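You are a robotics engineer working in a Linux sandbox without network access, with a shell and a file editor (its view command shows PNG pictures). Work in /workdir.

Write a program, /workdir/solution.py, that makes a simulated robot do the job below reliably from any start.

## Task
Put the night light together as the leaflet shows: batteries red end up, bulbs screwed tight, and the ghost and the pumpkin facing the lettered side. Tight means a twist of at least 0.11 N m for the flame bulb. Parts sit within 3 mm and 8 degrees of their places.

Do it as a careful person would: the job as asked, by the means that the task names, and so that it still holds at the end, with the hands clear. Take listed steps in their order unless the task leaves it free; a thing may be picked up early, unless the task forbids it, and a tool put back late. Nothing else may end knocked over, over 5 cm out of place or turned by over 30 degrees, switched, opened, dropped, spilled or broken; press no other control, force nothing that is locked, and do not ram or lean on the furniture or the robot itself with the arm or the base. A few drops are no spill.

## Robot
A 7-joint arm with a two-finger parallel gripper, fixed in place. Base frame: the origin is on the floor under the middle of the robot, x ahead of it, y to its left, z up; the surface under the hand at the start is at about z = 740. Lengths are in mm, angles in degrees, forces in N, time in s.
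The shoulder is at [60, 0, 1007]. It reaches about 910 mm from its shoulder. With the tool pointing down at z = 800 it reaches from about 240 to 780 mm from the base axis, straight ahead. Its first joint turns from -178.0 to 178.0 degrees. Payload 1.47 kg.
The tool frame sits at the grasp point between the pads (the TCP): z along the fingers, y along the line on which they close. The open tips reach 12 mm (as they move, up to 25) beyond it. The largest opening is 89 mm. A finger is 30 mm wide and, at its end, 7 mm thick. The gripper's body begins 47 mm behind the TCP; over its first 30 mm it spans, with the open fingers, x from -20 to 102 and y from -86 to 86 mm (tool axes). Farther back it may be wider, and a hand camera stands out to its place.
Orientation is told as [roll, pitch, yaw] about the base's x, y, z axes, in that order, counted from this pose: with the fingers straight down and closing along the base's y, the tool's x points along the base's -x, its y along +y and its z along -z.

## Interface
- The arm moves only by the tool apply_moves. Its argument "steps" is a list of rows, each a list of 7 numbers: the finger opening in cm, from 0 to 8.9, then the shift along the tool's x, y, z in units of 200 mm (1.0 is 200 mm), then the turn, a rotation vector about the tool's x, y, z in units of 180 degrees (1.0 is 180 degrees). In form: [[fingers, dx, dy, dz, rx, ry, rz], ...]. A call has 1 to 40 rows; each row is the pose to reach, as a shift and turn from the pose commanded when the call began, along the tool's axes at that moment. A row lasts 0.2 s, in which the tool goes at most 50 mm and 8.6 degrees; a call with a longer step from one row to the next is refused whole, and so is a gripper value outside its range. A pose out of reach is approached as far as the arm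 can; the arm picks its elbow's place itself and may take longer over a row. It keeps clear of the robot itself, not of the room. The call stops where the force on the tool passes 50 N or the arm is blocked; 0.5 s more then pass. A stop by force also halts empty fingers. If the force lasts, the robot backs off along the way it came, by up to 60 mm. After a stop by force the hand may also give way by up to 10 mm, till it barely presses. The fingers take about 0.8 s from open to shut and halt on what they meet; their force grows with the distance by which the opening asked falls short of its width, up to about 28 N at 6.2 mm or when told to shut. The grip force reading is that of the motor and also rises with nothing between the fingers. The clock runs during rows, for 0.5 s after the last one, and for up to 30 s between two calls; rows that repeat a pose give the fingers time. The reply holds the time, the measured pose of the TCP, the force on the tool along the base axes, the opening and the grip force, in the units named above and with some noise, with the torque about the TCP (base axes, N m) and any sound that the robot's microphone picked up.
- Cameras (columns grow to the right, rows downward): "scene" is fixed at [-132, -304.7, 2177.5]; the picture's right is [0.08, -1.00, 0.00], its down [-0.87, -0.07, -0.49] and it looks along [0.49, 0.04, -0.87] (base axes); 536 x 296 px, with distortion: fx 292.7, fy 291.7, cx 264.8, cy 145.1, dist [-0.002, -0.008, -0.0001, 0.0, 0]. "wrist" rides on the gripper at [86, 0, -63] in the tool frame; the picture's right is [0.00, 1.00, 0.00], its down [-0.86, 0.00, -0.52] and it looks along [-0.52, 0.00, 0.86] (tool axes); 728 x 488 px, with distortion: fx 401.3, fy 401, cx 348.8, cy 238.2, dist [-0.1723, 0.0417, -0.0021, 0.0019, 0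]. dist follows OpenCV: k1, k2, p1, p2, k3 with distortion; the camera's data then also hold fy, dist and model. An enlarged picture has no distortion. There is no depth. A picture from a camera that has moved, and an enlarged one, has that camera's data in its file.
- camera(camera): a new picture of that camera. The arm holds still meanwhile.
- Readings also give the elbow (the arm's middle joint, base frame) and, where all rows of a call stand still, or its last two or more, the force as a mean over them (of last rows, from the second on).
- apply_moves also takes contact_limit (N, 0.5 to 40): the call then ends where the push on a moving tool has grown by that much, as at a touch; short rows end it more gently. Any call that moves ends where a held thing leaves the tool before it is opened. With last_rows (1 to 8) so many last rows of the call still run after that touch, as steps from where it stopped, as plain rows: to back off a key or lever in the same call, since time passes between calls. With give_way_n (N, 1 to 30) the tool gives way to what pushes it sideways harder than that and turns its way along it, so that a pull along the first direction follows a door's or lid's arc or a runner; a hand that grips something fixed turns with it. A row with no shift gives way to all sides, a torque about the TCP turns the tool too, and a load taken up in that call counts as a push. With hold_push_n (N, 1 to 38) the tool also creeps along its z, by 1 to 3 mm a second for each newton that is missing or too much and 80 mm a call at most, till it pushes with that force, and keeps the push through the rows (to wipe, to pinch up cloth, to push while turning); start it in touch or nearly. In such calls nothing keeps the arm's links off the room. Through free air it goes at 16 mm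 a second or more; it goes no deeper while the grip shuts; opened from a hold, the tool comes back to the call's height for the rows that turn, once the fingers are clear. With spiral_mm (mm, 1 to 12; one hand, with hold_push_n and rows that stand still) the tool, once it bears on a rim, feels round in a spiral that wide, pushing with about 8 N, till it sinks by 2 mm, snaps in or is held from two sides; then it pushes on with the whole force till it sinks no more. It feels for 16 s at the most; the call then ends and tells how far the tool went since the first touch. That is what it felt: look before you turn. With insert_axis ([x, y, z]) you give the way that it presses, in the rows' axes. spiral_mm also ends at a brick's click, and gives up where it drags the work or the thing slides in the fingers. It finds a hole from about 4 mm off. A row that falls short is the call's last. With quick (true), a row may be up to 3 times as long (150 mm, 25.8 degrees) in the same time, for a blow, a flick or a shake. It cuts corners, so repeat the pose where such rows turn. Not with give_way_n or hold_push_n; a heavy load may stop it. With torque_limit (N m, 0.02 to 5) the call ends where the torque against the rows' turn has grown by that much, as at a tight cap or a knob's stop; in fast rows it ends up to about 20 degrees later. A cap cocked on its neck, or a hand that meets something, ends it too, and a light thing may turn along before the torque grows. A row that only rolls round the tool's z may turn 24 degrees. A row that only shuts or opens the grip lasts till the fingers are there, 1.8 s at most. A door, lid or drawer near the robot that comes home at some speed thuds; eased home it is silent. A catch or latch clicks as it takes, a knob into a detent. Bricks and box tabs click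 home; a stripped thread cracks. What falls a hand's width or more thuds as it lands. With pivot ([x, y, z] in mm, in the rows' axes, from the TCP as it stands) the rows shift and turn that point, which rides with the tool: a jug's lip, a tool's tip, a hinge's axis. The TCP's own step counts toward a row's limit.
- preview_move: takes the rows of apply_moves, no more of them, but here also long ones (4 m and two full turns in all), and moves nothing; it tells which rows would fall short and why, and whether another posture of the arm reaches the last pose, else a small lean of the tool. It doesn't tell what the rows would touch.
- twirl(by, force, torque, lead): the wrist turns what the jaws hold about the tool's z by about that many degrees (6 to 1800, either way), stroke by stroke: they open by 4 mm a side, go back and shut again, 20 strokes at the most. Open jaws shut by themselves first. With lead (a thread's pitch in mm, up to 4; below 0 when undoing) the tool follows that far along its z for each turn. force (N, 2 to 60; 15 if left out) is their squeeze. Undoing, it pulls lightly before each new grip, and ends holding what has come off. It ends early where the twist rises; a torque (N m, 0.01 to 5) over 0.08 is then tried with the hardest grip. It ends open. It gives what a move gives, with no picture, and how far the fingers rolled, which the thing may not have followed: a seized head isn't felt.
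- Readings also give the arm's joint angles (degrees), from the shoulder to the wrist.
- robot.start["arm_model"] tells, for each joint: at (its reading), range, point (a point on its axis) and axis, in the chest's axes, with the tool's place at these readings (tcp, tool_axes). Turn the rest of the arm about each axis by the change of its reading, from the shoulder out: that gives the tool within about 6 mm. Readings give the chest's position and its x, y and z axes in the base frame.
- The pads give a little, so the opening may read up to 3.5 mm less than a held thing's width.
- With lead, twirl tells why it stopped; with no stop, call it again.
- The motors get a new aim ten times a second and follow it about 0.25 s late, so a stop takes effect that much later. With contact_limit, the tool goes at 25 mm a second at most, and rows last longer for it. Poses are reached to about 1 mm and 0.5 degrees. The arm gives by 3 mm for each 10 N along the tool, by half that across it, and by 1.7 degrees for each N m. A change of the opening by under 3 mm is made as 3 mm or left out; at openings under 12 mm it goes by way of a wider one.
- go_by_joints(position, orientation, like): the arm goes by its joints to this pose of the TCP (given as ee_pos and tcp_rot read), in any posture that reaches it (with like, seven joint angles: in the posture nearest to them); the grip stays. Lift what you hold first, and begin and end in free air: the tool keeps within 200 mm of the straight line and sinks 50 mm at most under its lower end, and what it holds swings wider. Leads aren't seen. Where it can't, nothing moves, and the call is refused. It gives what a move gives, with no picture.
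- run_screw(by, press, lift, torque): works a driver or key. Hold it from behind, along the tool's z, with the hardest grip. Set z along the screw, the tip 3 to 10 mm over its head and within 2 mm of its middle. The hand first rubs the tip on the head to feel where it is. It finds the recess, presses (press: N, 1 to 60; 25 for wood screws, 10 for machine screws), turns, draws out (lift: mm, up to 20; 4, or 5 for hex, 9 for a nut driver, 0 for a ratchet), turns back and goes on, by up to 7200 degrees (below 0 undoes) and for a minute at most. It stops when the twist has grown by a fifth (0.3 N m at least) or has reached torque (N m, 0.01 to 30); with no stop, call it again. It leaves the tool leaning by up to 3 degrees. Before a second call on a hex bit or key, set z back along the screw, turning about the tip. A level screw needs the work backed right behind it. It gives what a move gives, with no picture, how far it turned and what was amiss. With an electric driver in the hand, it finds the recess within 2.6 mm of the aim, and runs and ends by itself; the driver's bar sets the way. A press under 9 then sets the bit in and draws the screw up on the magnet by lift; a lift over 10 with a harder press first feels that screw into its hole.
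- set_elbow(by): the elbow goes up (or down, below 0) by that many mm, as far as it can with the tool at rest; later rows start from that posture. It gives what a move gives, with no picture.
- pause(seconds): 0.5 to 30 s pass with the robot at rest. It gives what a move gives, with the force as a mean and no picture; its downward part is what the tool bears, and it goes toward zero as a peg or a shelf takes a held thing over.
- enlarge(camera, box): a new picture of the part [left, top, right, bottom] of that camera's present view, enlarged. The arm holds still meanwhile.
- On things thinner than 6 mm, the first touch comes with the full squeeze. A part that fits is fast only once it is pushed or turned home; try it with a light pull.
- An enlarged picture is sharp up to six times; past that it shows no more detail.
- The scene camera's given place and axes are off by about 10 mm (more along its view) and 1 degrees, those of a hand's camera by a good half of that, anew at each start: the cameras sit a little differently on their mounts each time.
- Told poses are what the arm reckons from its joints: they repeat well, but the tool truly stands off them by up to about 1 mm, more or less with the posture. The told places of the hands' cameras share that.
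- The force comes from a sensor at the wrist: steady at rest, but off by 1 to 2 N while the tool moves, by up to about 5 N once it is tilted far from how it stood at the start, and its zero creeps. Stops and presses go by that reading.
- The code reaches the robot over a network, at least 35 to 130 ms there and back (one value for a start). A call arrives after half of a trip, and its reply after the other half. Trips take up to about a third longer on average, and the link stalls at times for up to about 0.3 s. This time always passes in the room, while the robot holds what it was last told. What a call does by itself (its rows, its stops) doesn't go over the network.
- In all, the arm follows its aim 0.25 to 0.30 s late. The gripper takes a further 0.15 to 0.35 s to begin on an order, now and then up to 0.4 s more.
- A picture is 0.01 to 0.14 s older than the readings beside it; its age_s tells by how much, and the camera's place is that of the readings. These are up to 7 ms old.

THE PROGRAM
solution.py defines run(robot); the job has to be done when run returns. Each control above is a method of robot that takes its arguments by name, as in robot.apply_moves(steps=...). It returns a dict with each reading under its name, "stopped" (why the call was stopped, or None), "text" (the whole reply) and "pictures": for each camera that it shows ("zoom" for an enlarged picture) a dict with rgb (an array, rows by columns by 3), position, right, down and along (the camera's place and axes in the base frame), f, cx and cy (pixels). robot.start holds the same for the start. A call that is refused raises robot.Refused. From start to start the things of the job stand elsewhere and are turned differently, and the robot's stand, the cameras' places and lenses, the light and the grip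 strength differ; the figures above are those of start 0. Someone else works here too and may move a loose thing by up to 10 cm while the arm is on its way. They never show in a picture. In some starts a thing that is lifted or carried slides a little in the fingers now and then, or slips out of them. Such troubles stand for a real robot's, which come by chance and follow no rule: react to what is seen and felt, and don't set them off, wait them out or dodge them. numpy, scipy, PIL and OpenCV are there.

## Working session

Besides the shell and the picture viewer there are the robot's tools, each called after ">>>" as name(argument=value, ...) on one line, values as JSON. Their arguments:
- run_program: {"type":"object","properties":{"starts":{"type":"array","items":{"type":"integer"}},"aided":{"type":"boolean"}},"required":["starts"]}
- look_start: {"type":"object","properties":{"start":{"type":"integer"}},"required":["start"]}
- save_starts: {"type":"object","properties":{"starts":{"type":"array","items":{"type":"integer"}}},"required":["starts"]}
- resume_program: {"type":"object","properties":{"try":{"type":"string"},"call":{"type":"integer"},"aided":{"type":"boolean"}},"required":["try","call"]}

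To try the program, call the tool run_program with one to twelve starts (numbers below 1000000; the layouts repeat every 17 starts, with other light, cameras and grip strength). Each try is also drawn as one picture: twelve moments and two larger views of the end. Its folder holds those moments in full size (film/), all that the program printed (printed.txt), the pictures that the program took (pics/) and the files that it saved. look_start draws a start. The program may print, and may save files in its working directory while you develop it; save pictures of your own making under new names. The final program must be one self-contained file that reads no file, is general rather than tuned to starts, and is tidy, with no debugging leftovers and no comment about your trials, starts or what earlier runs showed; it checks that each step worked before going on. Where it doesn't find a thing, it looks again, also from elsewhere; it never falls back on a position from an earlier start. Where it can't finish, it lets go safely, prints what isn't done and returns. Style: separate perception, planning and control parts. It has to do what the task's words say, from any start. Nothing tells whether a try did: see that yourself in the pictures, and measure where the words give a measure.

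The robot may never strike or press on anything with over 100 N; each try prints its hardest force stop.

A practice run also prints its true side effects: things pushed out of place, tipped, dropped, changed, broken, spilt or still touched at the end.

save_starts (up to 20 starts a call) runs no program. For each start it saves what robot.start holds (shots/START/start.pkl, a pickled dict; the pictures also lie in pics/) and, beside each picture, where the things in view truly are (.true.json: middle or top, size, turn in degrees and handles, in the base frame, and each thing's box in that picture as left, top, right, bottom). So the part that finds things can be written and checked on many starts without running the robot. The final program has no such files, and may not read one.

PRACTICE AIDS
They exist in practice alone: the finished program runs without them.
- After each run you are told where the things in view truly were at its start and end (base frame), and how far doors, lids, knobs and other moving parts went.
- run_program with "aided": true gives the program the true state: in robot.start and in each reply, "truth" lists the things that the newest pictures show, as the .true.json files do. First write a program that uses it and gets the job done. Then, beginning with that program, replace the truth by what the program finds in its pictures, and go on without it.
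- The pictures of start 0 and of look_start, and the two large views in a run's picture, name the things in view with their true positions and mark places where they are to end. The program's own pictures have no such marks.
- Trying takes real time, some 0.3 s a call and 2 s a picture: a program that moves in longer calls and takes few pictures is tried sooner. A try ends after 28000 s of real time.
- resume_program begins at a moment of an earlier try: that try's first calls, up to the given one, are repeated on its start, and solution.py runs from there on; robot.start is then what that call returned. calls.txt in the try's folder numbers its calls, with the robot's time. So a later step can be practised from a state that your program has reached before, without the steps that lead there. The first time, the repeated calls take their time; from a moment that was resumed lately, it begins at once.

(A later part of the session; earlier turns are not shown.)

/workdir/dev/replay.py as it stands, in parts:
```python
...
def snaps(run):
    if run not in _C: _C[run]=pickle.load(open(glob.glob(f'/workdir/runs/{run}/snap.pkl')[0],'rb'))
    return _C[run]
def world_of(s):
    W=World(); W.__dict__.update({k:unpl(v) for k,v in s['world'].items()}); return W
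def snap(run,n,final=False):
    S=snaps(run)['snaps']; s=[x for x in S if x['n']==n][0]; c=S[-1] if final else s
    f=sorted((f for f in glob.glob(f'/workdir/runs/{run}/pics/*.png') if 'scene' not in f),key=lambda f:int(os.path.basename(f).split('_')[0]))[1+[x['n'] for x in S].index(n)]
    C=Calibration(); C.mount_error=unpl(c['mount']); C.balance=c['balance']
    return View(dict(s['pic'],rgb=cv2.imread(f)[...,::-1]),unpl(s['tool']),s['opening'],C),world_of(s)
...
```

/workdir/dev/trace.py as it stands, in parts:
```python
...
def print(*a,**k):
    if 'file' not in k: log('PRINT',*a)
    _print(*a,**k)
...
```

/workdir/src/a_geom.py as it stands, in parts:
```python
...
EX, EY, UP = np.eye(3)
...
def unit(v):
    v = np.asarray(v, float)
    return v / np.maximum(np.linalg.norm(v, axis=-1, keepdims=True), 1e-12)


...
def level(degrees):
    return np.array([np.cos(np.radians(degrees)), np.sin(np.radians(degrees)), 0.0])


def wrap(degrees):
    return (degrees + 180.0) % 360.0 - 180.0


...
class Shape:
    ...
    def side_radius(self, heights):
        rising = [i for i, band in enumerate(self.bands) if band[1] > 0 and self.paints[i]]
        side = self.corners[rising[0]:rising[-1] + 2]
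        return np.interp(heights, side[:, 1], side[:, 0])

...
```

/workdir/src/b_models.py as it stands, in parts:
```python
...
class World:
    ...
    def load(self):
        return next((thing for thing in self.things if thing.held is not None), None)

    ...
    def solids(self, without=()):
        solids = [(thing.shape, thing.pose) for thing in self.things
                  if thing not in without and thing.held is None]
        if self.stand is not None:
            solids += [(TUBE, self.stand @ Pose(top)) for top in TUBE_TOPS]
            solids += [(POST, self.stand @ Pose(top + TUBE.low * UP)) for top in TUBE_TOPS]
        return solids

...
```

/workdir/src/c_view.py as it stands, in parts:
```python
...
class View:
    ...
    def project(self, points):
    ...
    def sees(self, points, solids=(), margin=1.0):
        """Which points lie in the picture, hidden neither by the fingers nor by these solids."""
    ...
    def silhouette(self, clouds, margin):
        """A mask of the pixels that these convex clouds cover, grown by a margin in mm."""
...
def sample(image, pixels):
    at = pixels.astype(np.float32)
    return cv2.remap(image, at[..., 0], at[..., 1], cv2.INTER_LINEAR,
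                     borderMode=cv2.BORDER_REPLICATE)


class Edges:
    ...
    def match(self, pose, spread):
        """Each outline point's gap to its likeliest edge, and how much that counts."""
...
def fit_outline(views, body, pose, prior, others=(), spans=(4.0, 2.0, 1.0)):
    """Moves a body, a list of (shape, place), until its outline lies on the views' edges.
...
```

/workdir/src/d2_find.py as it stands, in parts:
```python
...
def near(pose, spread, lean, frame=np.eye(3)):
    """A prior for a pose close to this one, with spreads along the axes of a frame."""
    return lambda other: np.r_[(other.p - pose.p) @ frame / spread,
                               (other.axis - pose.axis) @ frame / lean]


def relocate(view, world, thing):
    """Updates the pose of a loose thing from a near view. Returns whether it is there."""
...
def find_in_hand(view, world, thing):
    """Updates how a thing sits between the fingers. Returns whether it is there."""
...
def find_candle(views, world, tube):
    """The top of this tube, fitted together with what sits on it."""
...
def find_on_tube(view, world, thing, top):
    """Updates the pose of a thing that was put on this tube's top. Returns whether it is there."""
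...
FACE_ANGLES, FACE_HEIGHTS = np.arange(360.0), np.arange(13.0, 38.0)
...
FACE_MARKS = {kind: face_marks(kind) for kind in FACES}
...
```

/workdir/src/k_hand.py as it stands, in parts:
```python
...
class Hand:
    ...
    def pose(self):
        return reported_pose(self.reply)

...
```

```bash
cd /workdir; export OMP_NUM_THREADS=1 OPENBLAS_NUM_THREADS=1; cat > /tmp/h.py <<'E'
exec(open('/workdir/dev/replay.py').read())
import re,copy
def best_share(v,W,t):
    tool=v.tool; st=tool@t.held
    return fit_outline([v],t.body,st,near(st,(3,1,3),(0.1,0.03,0.1),tool.R),W.solids(),spans=(3.0,1.5,0.8))
for run in sorted(glob.glob('/workdir/runs/01[89]_*')+glob.glob('/workdir/runs/024_*')):
    r=os.path.basename(run)
    try: S=snaps(r)['snaps']
    except Exception as e: continue
    L=open(run+'/dev.log').read().split('\n'); ns=[int(l.split()[0]) for l in L if ' in_hand' in l]
    out=[]
    for s in S:
        if s['n'] not in ns or s['n']>900: continue
        W=world_of(s)
        if W.load is None or W.load.kind not in ('ghost','bulb'): continue
        v,W=snap(r,s['n']); t=W.load; m=v.silhouette([(v.tool@t.held)(t.shape.cloud)],0)&~v.finger_mask
        lum=np.percentile(v.rgb[m][:,1],75); p,sh=best_share(v,W,t)
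        if lum>135 and sh>.7: continue
        v2,_=snap(r,s['n']); v2.rgb=v2.rgb*max(1,170/lum); p2,sh2=best_share(v2,W,t)
        out.append('%d %s lum %d %.2f>%.2f d%.1f'%(s['n'],t.kind[0],lum,sh,sh2,np.linalg.norm(p2.p-p.p)))
    if out: print(r[4:],' | '.join(out))
E
python3 /tmp/h.py
```

```text
start13 166 b lum 105 0.88>0.94 d0.1 | 168 b lum 121 0.96>0.98 d0.0 | 196 b lum 81 0.95>0.97 d0.0 | 198 b lum 97 0.95>0.97 d0.0 | 208 b lum 76 0.92>0.95 d0.0 | 210 b lum 93 0.96>0.98 d0.0 | 222 b lum 73 0.93>0.95 d0.0 | 224 b lum 83 0.97>0.97 d0.0 | 234 b lum 79 0.94>0.94 d0.0 | 236 b lum 83 0.95>0.97 d0.0 | 282 b lum 72 0.90>0.98 d0.2 | 284 b lum 93 0.98>0.99 d0.0 | 316 g lum 122 0.69>0.74 d0.1 | 318 g lum 135 0.76>0.86 d0.0
start20 260 b lum 104 0.73>0.82 d0.1 | 262 b lum 96 0.79>0.89 d0.1 | 291 b lum 106 0.96>1.00 d0.0 | 293 b lum 123 1.00>1.00 d0.0 | 366 b lum 96 0.81>0.93 d0.3 | 368 b lum 116 0.93>0.94 d0.1 | 400 g lum 198 0.68>0.68 d0.0
start22 199 b lum 103 0.87>0.88 d0.0 | 264 b lum 106 0.87>0.87 d0.0 | 266 b lum 128 0.92>0.92 d0.0
start23 188 b lum 102 0.87>0.89 d0.1 | 190 b lum 110 0.91>0.92 d0.2 | 218 b lum 105 0.98>0.98 d0.0 | 220 b lum 106 0.97>0.96 d0.0 | 269 b lum 130 0.97>0.97 d0.0 | 271 b lum 124 0.96>0.97 d0.0 | 302 g lum 150 0.65>0.66 d0.7
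start24 213 b lum 101 0.92>0.94 d0.0 | 220 b lum 96 0.93>0.92 d0.0 | 227 b lum 92 0.91>0.92 d0.0 | 234 b lum 95 0.90>0.92 d0.0 | 260 b lum 95 0.91>0.92 d0.2 | 262 b lum 109 0.95>0.96 d0.0 | 292 b lum 132 0.95>0.94 d0.0 | 294 b lum 129 0.93>0.95 d0.0 | 330 b lum 98 0.84>0.85 d0.1 | 332 b lum 111 0.85>0.89 d1.3 | 342 b lum 101 0.81>0.81 d0.0 | 344 b lum 116 0.88>0.88 d0.0 | 388 g lum 139 0.66>0.73 d0.0 | 390 g lum 131 0.72>0.87 d0.0
start26 189 b lum 82 0.96>0.97 d0.0 | 191 b lum 99 0.99>0.99 d0.0 | 219 b lum 95 0.94>0.94 d0.0 | 221 b lum 130 0.98>0.98 d0.0 | 249 b lum 86 0.85>0.95 d0.0 | 267 b lum 124 1.00>1.00 d0.1 | 313 g lum 162 0.58>0.54 d0.2 | 316 g lum 158 0.58>0.58 d0.0 | 318 g lum 176 0.49>0.49 d0.0 | 338 g lum 151 0.64>0.68 d0.0
start29 161 b lum 103 0.90>0.92 d0.0 | 163 b lum 113 0.89>0.88 d0.0 | 191 b lum 130 0.96>0.96 d0.0 | 211 b lum 83 0.98>0.98 d0.1 | 213 b lum 106 0.99>1.00 d0.0 | 262 b lum 95 0.97>0.98 d0.1 | 264 b lum 103 0.98>0.99 d0.1 | 308 g lum 147 0.68>0.76 d0.2
start32 223 b lum 80 0.80>0.81 d0.0 | 225 b lum 119 0.92>0.92 d0.0 | 253 b lum 131 0.97>0.97 d0.0 | 274 b lum 116 1.00>1.00 d0.0 | 324 b lum 121 0.98>0.99 d0.0 | 326 b lum 134 0.97>0.97 d0.0
start33 202 b lum 79 0.89>0.90 d0.0 | 204 b lum 85 0.88>0.89 d0.0
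start8 210 b lum 81 0.88>0.91 d0.1 | 212 b lum 119 0.91>0.93 d0.2 | 242 b lum 98 0.85>0.87 d0.3 | 244 b lum 124 0.82>0.85 d0.3 | 276 b lum 106 0.89>0.89 d0.0 | 278 b lum 126 0.91>0.92 d0.0
start17 158 b lum 89 0.96>0.97 d0.0 | 160 b lum 96 0.98>0.99 d0.0 | 190 b lum 118 0.97>0.97 d0.0 | 192 b lum 120 0.98>0.98 d0.0 | 224 b lum 96 0.97>0.98 d0.0 | 226 b lum 107 0.96>0.96 d0.0 | 258 g lum 146 0.69>0.72 d0.0 | 261 g lum 156 0.68>0.69 d0.0
start18 169 b lum 103 0.97>0.96 d0.0 | 171 b lum 123 0.87>0.87 d0.0 | 265 b lum 104 0.87>0.90 d0.0 | 267 b lum 127 0.92>0.92 d0.0
start19 182 b lum 90 0.78>0.96 d0.9 | 184 b lum 103 0.87>0.84 d0.6 | 213 b lum 119 0.91>0.91 d0.0 | 215 b lum 131 0.91>0.93 d0.0 | 242 b lum 103 0.88>0.89 d0.0 | 244 b lum 97 0.91>0.92 d0.0 | 275 g lum 177 0.69>0.69 d0.0
start21 199 b lum 117 0.90>0.90 d0.0 | 201 b lum 126 0.92>0.92 d0.0 | 229 b lum 76 0.95>0.96 d0.1 | 231 b lum 91 0.98>0.99 d0.0 | 282 b lum 89 0.90>0.93 d0.1 | 284 b lum 101 0.98>0.99 d0.0 | 316 g lum 153 0.64>0.65 d0.1
start25 206 b lum 95 0.90>0.91 d0.0 | 208 b lum 117 0.79>0.83 d0.1 | 238 b lum 98 0.87>0.89 d0.2 | 240 b lum 131 0.78>0.79 d0.9 | 250 b lum 93 0.85>0.86 d0.5 | 286 b lum 99 0.90>0.94 d0.0 | 288 b lum 114 0.90>0.92 d0.0 | 324 g lum 97 0.69>0.85 d0.0
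start27 189 b lum 113 0.97>0.98 d0.0 | 191 b lum 126 0.98>0.98 d0.1 | 201 b lum 127 1.00>1.00 d0.0 | 213 b lum 110 0.96>0.96 d0.1 | 215 b lum 127 1.00>1.00 d0.2 | 246 b lum 105 0.94>0.94 d0.0 | 248 b lum 116 0.91>0.92 d0.0 | 298 b lum 119 1.00>1.00 d0.0 | 345 g lum 145 0.68>0.68 d0.0
start28 237 b lum 85 0.92>0.97 d0.1 | 239 b lum 101 0.93>0.95 d0.0 | 270 b lum 112 0.96>0.95 d0.0 | 272 b lum 117 0.98>0.98 d0.0 | 341 b lum 127 0.98>0.98 d0.0 | 343 b lum 123 0.98>0.98 d0.0
start30 199 b lum 118 0.90>0.90 d0.0 | 201 b lum 117 0.94>0.94 d0.0 | 231 b lum 86 0.95>0.96 d0.0 | 233 b lum 92 0.97>0.97 d0.0 | 243 b lum 79 0.93>0.96 d0.0 | 245 b lum 85 0.97>0.98 d0.0 | 292 b lum 95 0.95>0.97 d0.3 | 294 b lum 87 0.92>0.93 d0.0 | 325 g lum 129 0.67>0.79 d0.0
start33 169 b lum 80 0.89>0.93 d0.1 | 171 b lum 78 0.87>0.91 d0.0 | 200 b lum 96 0.91>0.91 d0.0 | 202 b lum 119 0.88>0.90 d0.1 | 252 b lum 103 0.90>0.93 d0.0 | 254 b lum 90 0.86>0.92 d0.0
start34 189 b lum 99 0.97>0.97 d0.0 | 191 b lum 106 0.99>0.99 d0.0 | 221 b lum 125 0.87>0.90 d0.0 | 223 b lum 120 0.96>0.98 d0.0 | 254 b lum 111 0.93>0.95 d0.0 | 256 b lum 106 0.94>0.96 d0.0
start35 191 b lum 100 0.77>0.79 d0.1 | 193 b lum 107 0.92>0.94 d0.0 | 203 b lum 98 0.89>0.90 d0.0 | 205 b lum 113 0.94>0.94 d0.0 | 255 b lum 122 0.90>0.95 d0.1 | 302 b lum 102 0.97>0.98 d0.0 | 304 b lum 103 0.99>0.99 d0.0
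start211 317 b lum 102 0.86>0.86 d0.0 | 319 b lum 108 0.87>0.89 d0.0 | 350 b lum 132 0.88>0.89 d0.0 | 352 b lum 123 0.94>0.94 d0.0
start215 394 b lum 76 0.91>0.92 d0.1 | 396 b lum 84 0.87>0.88 d0.0 | 427 b lum 103 0.92>0.93 d0.0 | 429 b lum 112 0.93>0.93 d0.0 | 456 b lum 118 0.96>0.98 d0.0 | 494 b lum 83 0.88>0.94 d0.0 | 515 b lum 129 0.61>0.59 d0.4 | 517 b lum 146 0.57>0.60 d0.1 | 527 b lum 132 0.55>0.57 d0.2 | 529 b lum 141 0.68>0.68 d0.4 | 541 b lum 113 0.64>0.67 d0.2 | 543 b lum 113 0.65>0.55 d0.2 | 553 b lum 101 0.65>0.68 d0.0 | 555 b lum 112 0.74>0.77 d0.6 | 566 b lum 118 0.88>0.91 d0.0 | 588 b lum 115 0.95>0.96 d0.1 | 593 b lum 105 0.93>0.94 d0.1 | 595 b lum 95 0.91>0.96 d0.0
start222 286 b lum 102 0.91>0.95 d0.1 | 288 b lum 124 0.96>0.96 d0.0 | 336 b lum 128 0.82>0.80 d0.1 | 348 b lum 122 0.82>0.84 d0.2 | 360 b lum 134 0.82>0.80 d0.1 | 372 b lum 127 0.88>0.95 d0.1 | 421 b lum 130 0.85>0.84 d0.0 | 433 b lum 130 0.94>0.94 d0.0
start228 366 b lum 75 0.89>0.91 d0.1 | 373 b lum 81 0.88>0.91 d0.1 | 375 b lum 89 0.87>0.90 d0.0 | 406 b lum 109 0.80>0.81 d0.0 | 408 b lum 103 0.89>0.91 d0.0 | 459 b lum 113 0.88>0.91 d0.0 | 461 b lum 113 0.91>0.93 d0.0 | 471 b lum 109 0.89>0.90 d0.0 | 473 b lum 119 0.94>0.95 d0.0 | 554 g lum 133 0.94>0.95 d0.0 | 590 g lum 110 0.68>0.78 d0.0 | 598 g lum 92 0.62>0.83 d1.5 | 620 g lum 117 0.71>0.79 d0.2 | 622 g lum 122 0.75>0.77 d0.1 | 633 g lum 153 0.42>0.36 d1.2 | 670 g lum 126 0.88>0.91 d0.1
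start229 306 b lum 81 0.92>0.93 d0.0 | 313 b lum 88 0.90>0.93 d0.0 | 315 b lum 108 0.89>0.91 d0.0 | 365 b lum 107 0.94>0.94 d0.1 | 367 b lum 133 0.93>0.98 d0.1 | 396 b lum 98 1.00>1.00 d0.0 | 398 b lum 118 0.90>0.90 d0.0 | 408 b lum 102 1.00>1.00 d0.0 | 410 b lum 126 0.97>0.97 d0.0
start239 292 b lum 69 0.87>0.89 d0.2 | 294 b lum 86 0.87>0.91 d0.1 | 359 b lum 82 0.96>0.98 d0.0 | 381 b lum 106 0.86>0.89 d0.2 | 383 b lum 107 0.88>0.89 d0.0 | 417 b lum 54 0.60>0.77 d0.0 | 438 b lum 78 0.83>0.96 d2.7 | 440 b lum 86 0.97>0.99 d0.1 | 480 g lum 129 0.36>0.37 d0.1
start246 314 b lum 91 0.96>1.00 d0.1 | 316 b lum 126 0.99>0.99 d0.0 | 351 b lum 112 0.88>0.91 d0.0 | 353 b lum 117 0.88>0.92 d0.0 | 386 b lum 98 0.81>0.88 d0.0 | 388 b lum 124 0.88>0.88 d0.0
start268 255 b lum 131 0.93>0.94 d0.0 | 257 b lum 126 0.91>0.91 d0.0 | 287 b lum 94 0.97>0.96 d0.1 | 289 b lum 94 0.99>0.99 d0.0 | 339 b lum 96 0.91>0.95 d0.6 | 341 b lum 101 0.99>1.00 d0.0 | 416 g lum 125 0.94>0.96 d0.1 | 418 g lum 133 0.91>0.94 d0.0
start31 485 b lum 135 0.96>0.96 d0.0 | 530 b lum 101 0.81>0.83 d0.0 | 532 b lum 104 0.88>0.94 d0.8 | 561 b lum 121 0.97>0.99 d0.0 | 579 b lum 123 0.99>0.97 d0.4 | 589 b lum 107 0.99>0.98 d1.1 | 591 b lum 116 0.98>0.99 d0.0
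```

```bash
cd /workdir; export OMP_NUM_THREADS=1 OPENBLAS_NUM_THREADS=1; cat > /tmp/f.py <<'E'
exec(open('/workdir/dev/replay.py').read())
import re
from scipy.ndimage import grey_closing
old=face_scores
def new(views, world, thing):
    heights=np.arange(4.,45.); rows=np.isin(heights,FACE_HEIGHTS)
    out = np.array([level(angle - 90) for angle in FACE_ANGLES])
    radii = thing.shape.side_radius(heights)
    points = thing.pose(radii[:, None, None] * out + heights[:, None, None] * UP)
    normals = unit(out - np.gradient(radii)[:, None, None] * UP) @ thing.pose.R.T
    seen, dark = np.zeros((2,) + points.shape[:2])
    others = world.solids(without=[thing])
    for view in views:
        weight = np.clip(np.sum(normals * unit(view.eye - points), axis=2) * 5 - 1, 0, 1)
        weight[weight > 0] *= view.sees(points[weight > 0], others, margin=2.0)
        if weight[rows].sum() > 50:
            red = sample(np.float32(view.rgb[..., 0]), view.project(points))
            ref=np.minimum(cv2.dilate(red*(weight>0).astype(np.float32),np.ones((21,5))),np.percentile(red[rows][weight[rows] > 0], 65))+1
            seen += weight
            dark += weight * np.clip(3 - 5 * red / ref, 0, 1)
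    dark, seen = (dark / np.maximum(seen, 1))[rows], np.minimum(seen, 1)[rows]
    marks = FACE_MARKS[thing.kind]
    hits, shown = (np.array([np.sum(np.roll(marks, k, axis=1) * image) for k in range(360)])
                   / marks.sum() for image in (dark, seen))
    return 2 * hits - shown
R=[]
for run in sorted(glob.glob('/workdir/runs/01[89]_*')+glob.glob('/workdir/runs/024_*')):
    r=os.path.basename(run)
    try: ns=[s['n'] for s in snaps(r)['snaps']]; n0=snaps(r)['states'][0]['n']
    except Exception: continue
    L=open(f'/workdir/runs/{r}/dev.log').read().split('\n')
    for l in L:
        m=re.match(r'\s*(\d+).* face (\w+) (\w+) (\S+) err.*tilt (\d+)/(\d+) yaw (\S+)',l)
        if not m or int(m[1])<=n0 or int(m[1]) not in ns or int(m[1])>700 or int(m[6])>10: continue
        n=int(m[1]); v,W=snap(r,n); t=[x for x in W.things if x.kind==m[2]][0]
        if t.held is not None: t.pose=v.tool@t.held; find_in_hand(v,W,t)
        elif t.tube is not None: top,q=find_candle([v],W,t.tube); find_on_tube(v,W,t,top)
        else: relocate(v,W,t)
        o=[]
        for f in (old,new):
            s=f([v],W,t); k=s.argmax(); rival=s[np.abs(wrap(FACE_ANGLES-k))>15].max()
            o+=[s[k]>max(.16,rival+.11),s[k],wrap(k-(float(m[4])-float(m[7])))]
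        R.append(o)
        if o[0]!=o[3] or (o[3] and abs(o[5])>3): print(r,n,m[2],'held' if t.held else 'tube' if t.tube is not None else 'loose',np.array(o,float))
R=np.array(R,float); print(len(R),R[:,0].sum(),R[:,3].sum(),np.abs(R[R[:,0]>0,2]).mean(),np.abs(R[R[:,3]>0,5]).mean())
E
python3 /tmp/f.py
```

```text
018_start26 313 ghost held [1.   0.65 8.   1.   0.65 8.  ]
018_start26 316 ghost held [1.   0.77 8.   1.   0.77 8.  ]
018_start26 318 ghost held [ 1.    0.49 10.    1.    0.49 10.  ]
018_start26 384 pumpkin held [ 1.    0.26 -4.    1.    0.26 -4.  ]
024_start228 598 ghost held [  1.     0.19 100.     0.     0.01  86.  ]
024_start229 625 ghost held [ 0.    0.31 -2.    1.    0.31 -1.  ]
295 255.0 255.0 1.188235294117647 0.8117647058823529
```

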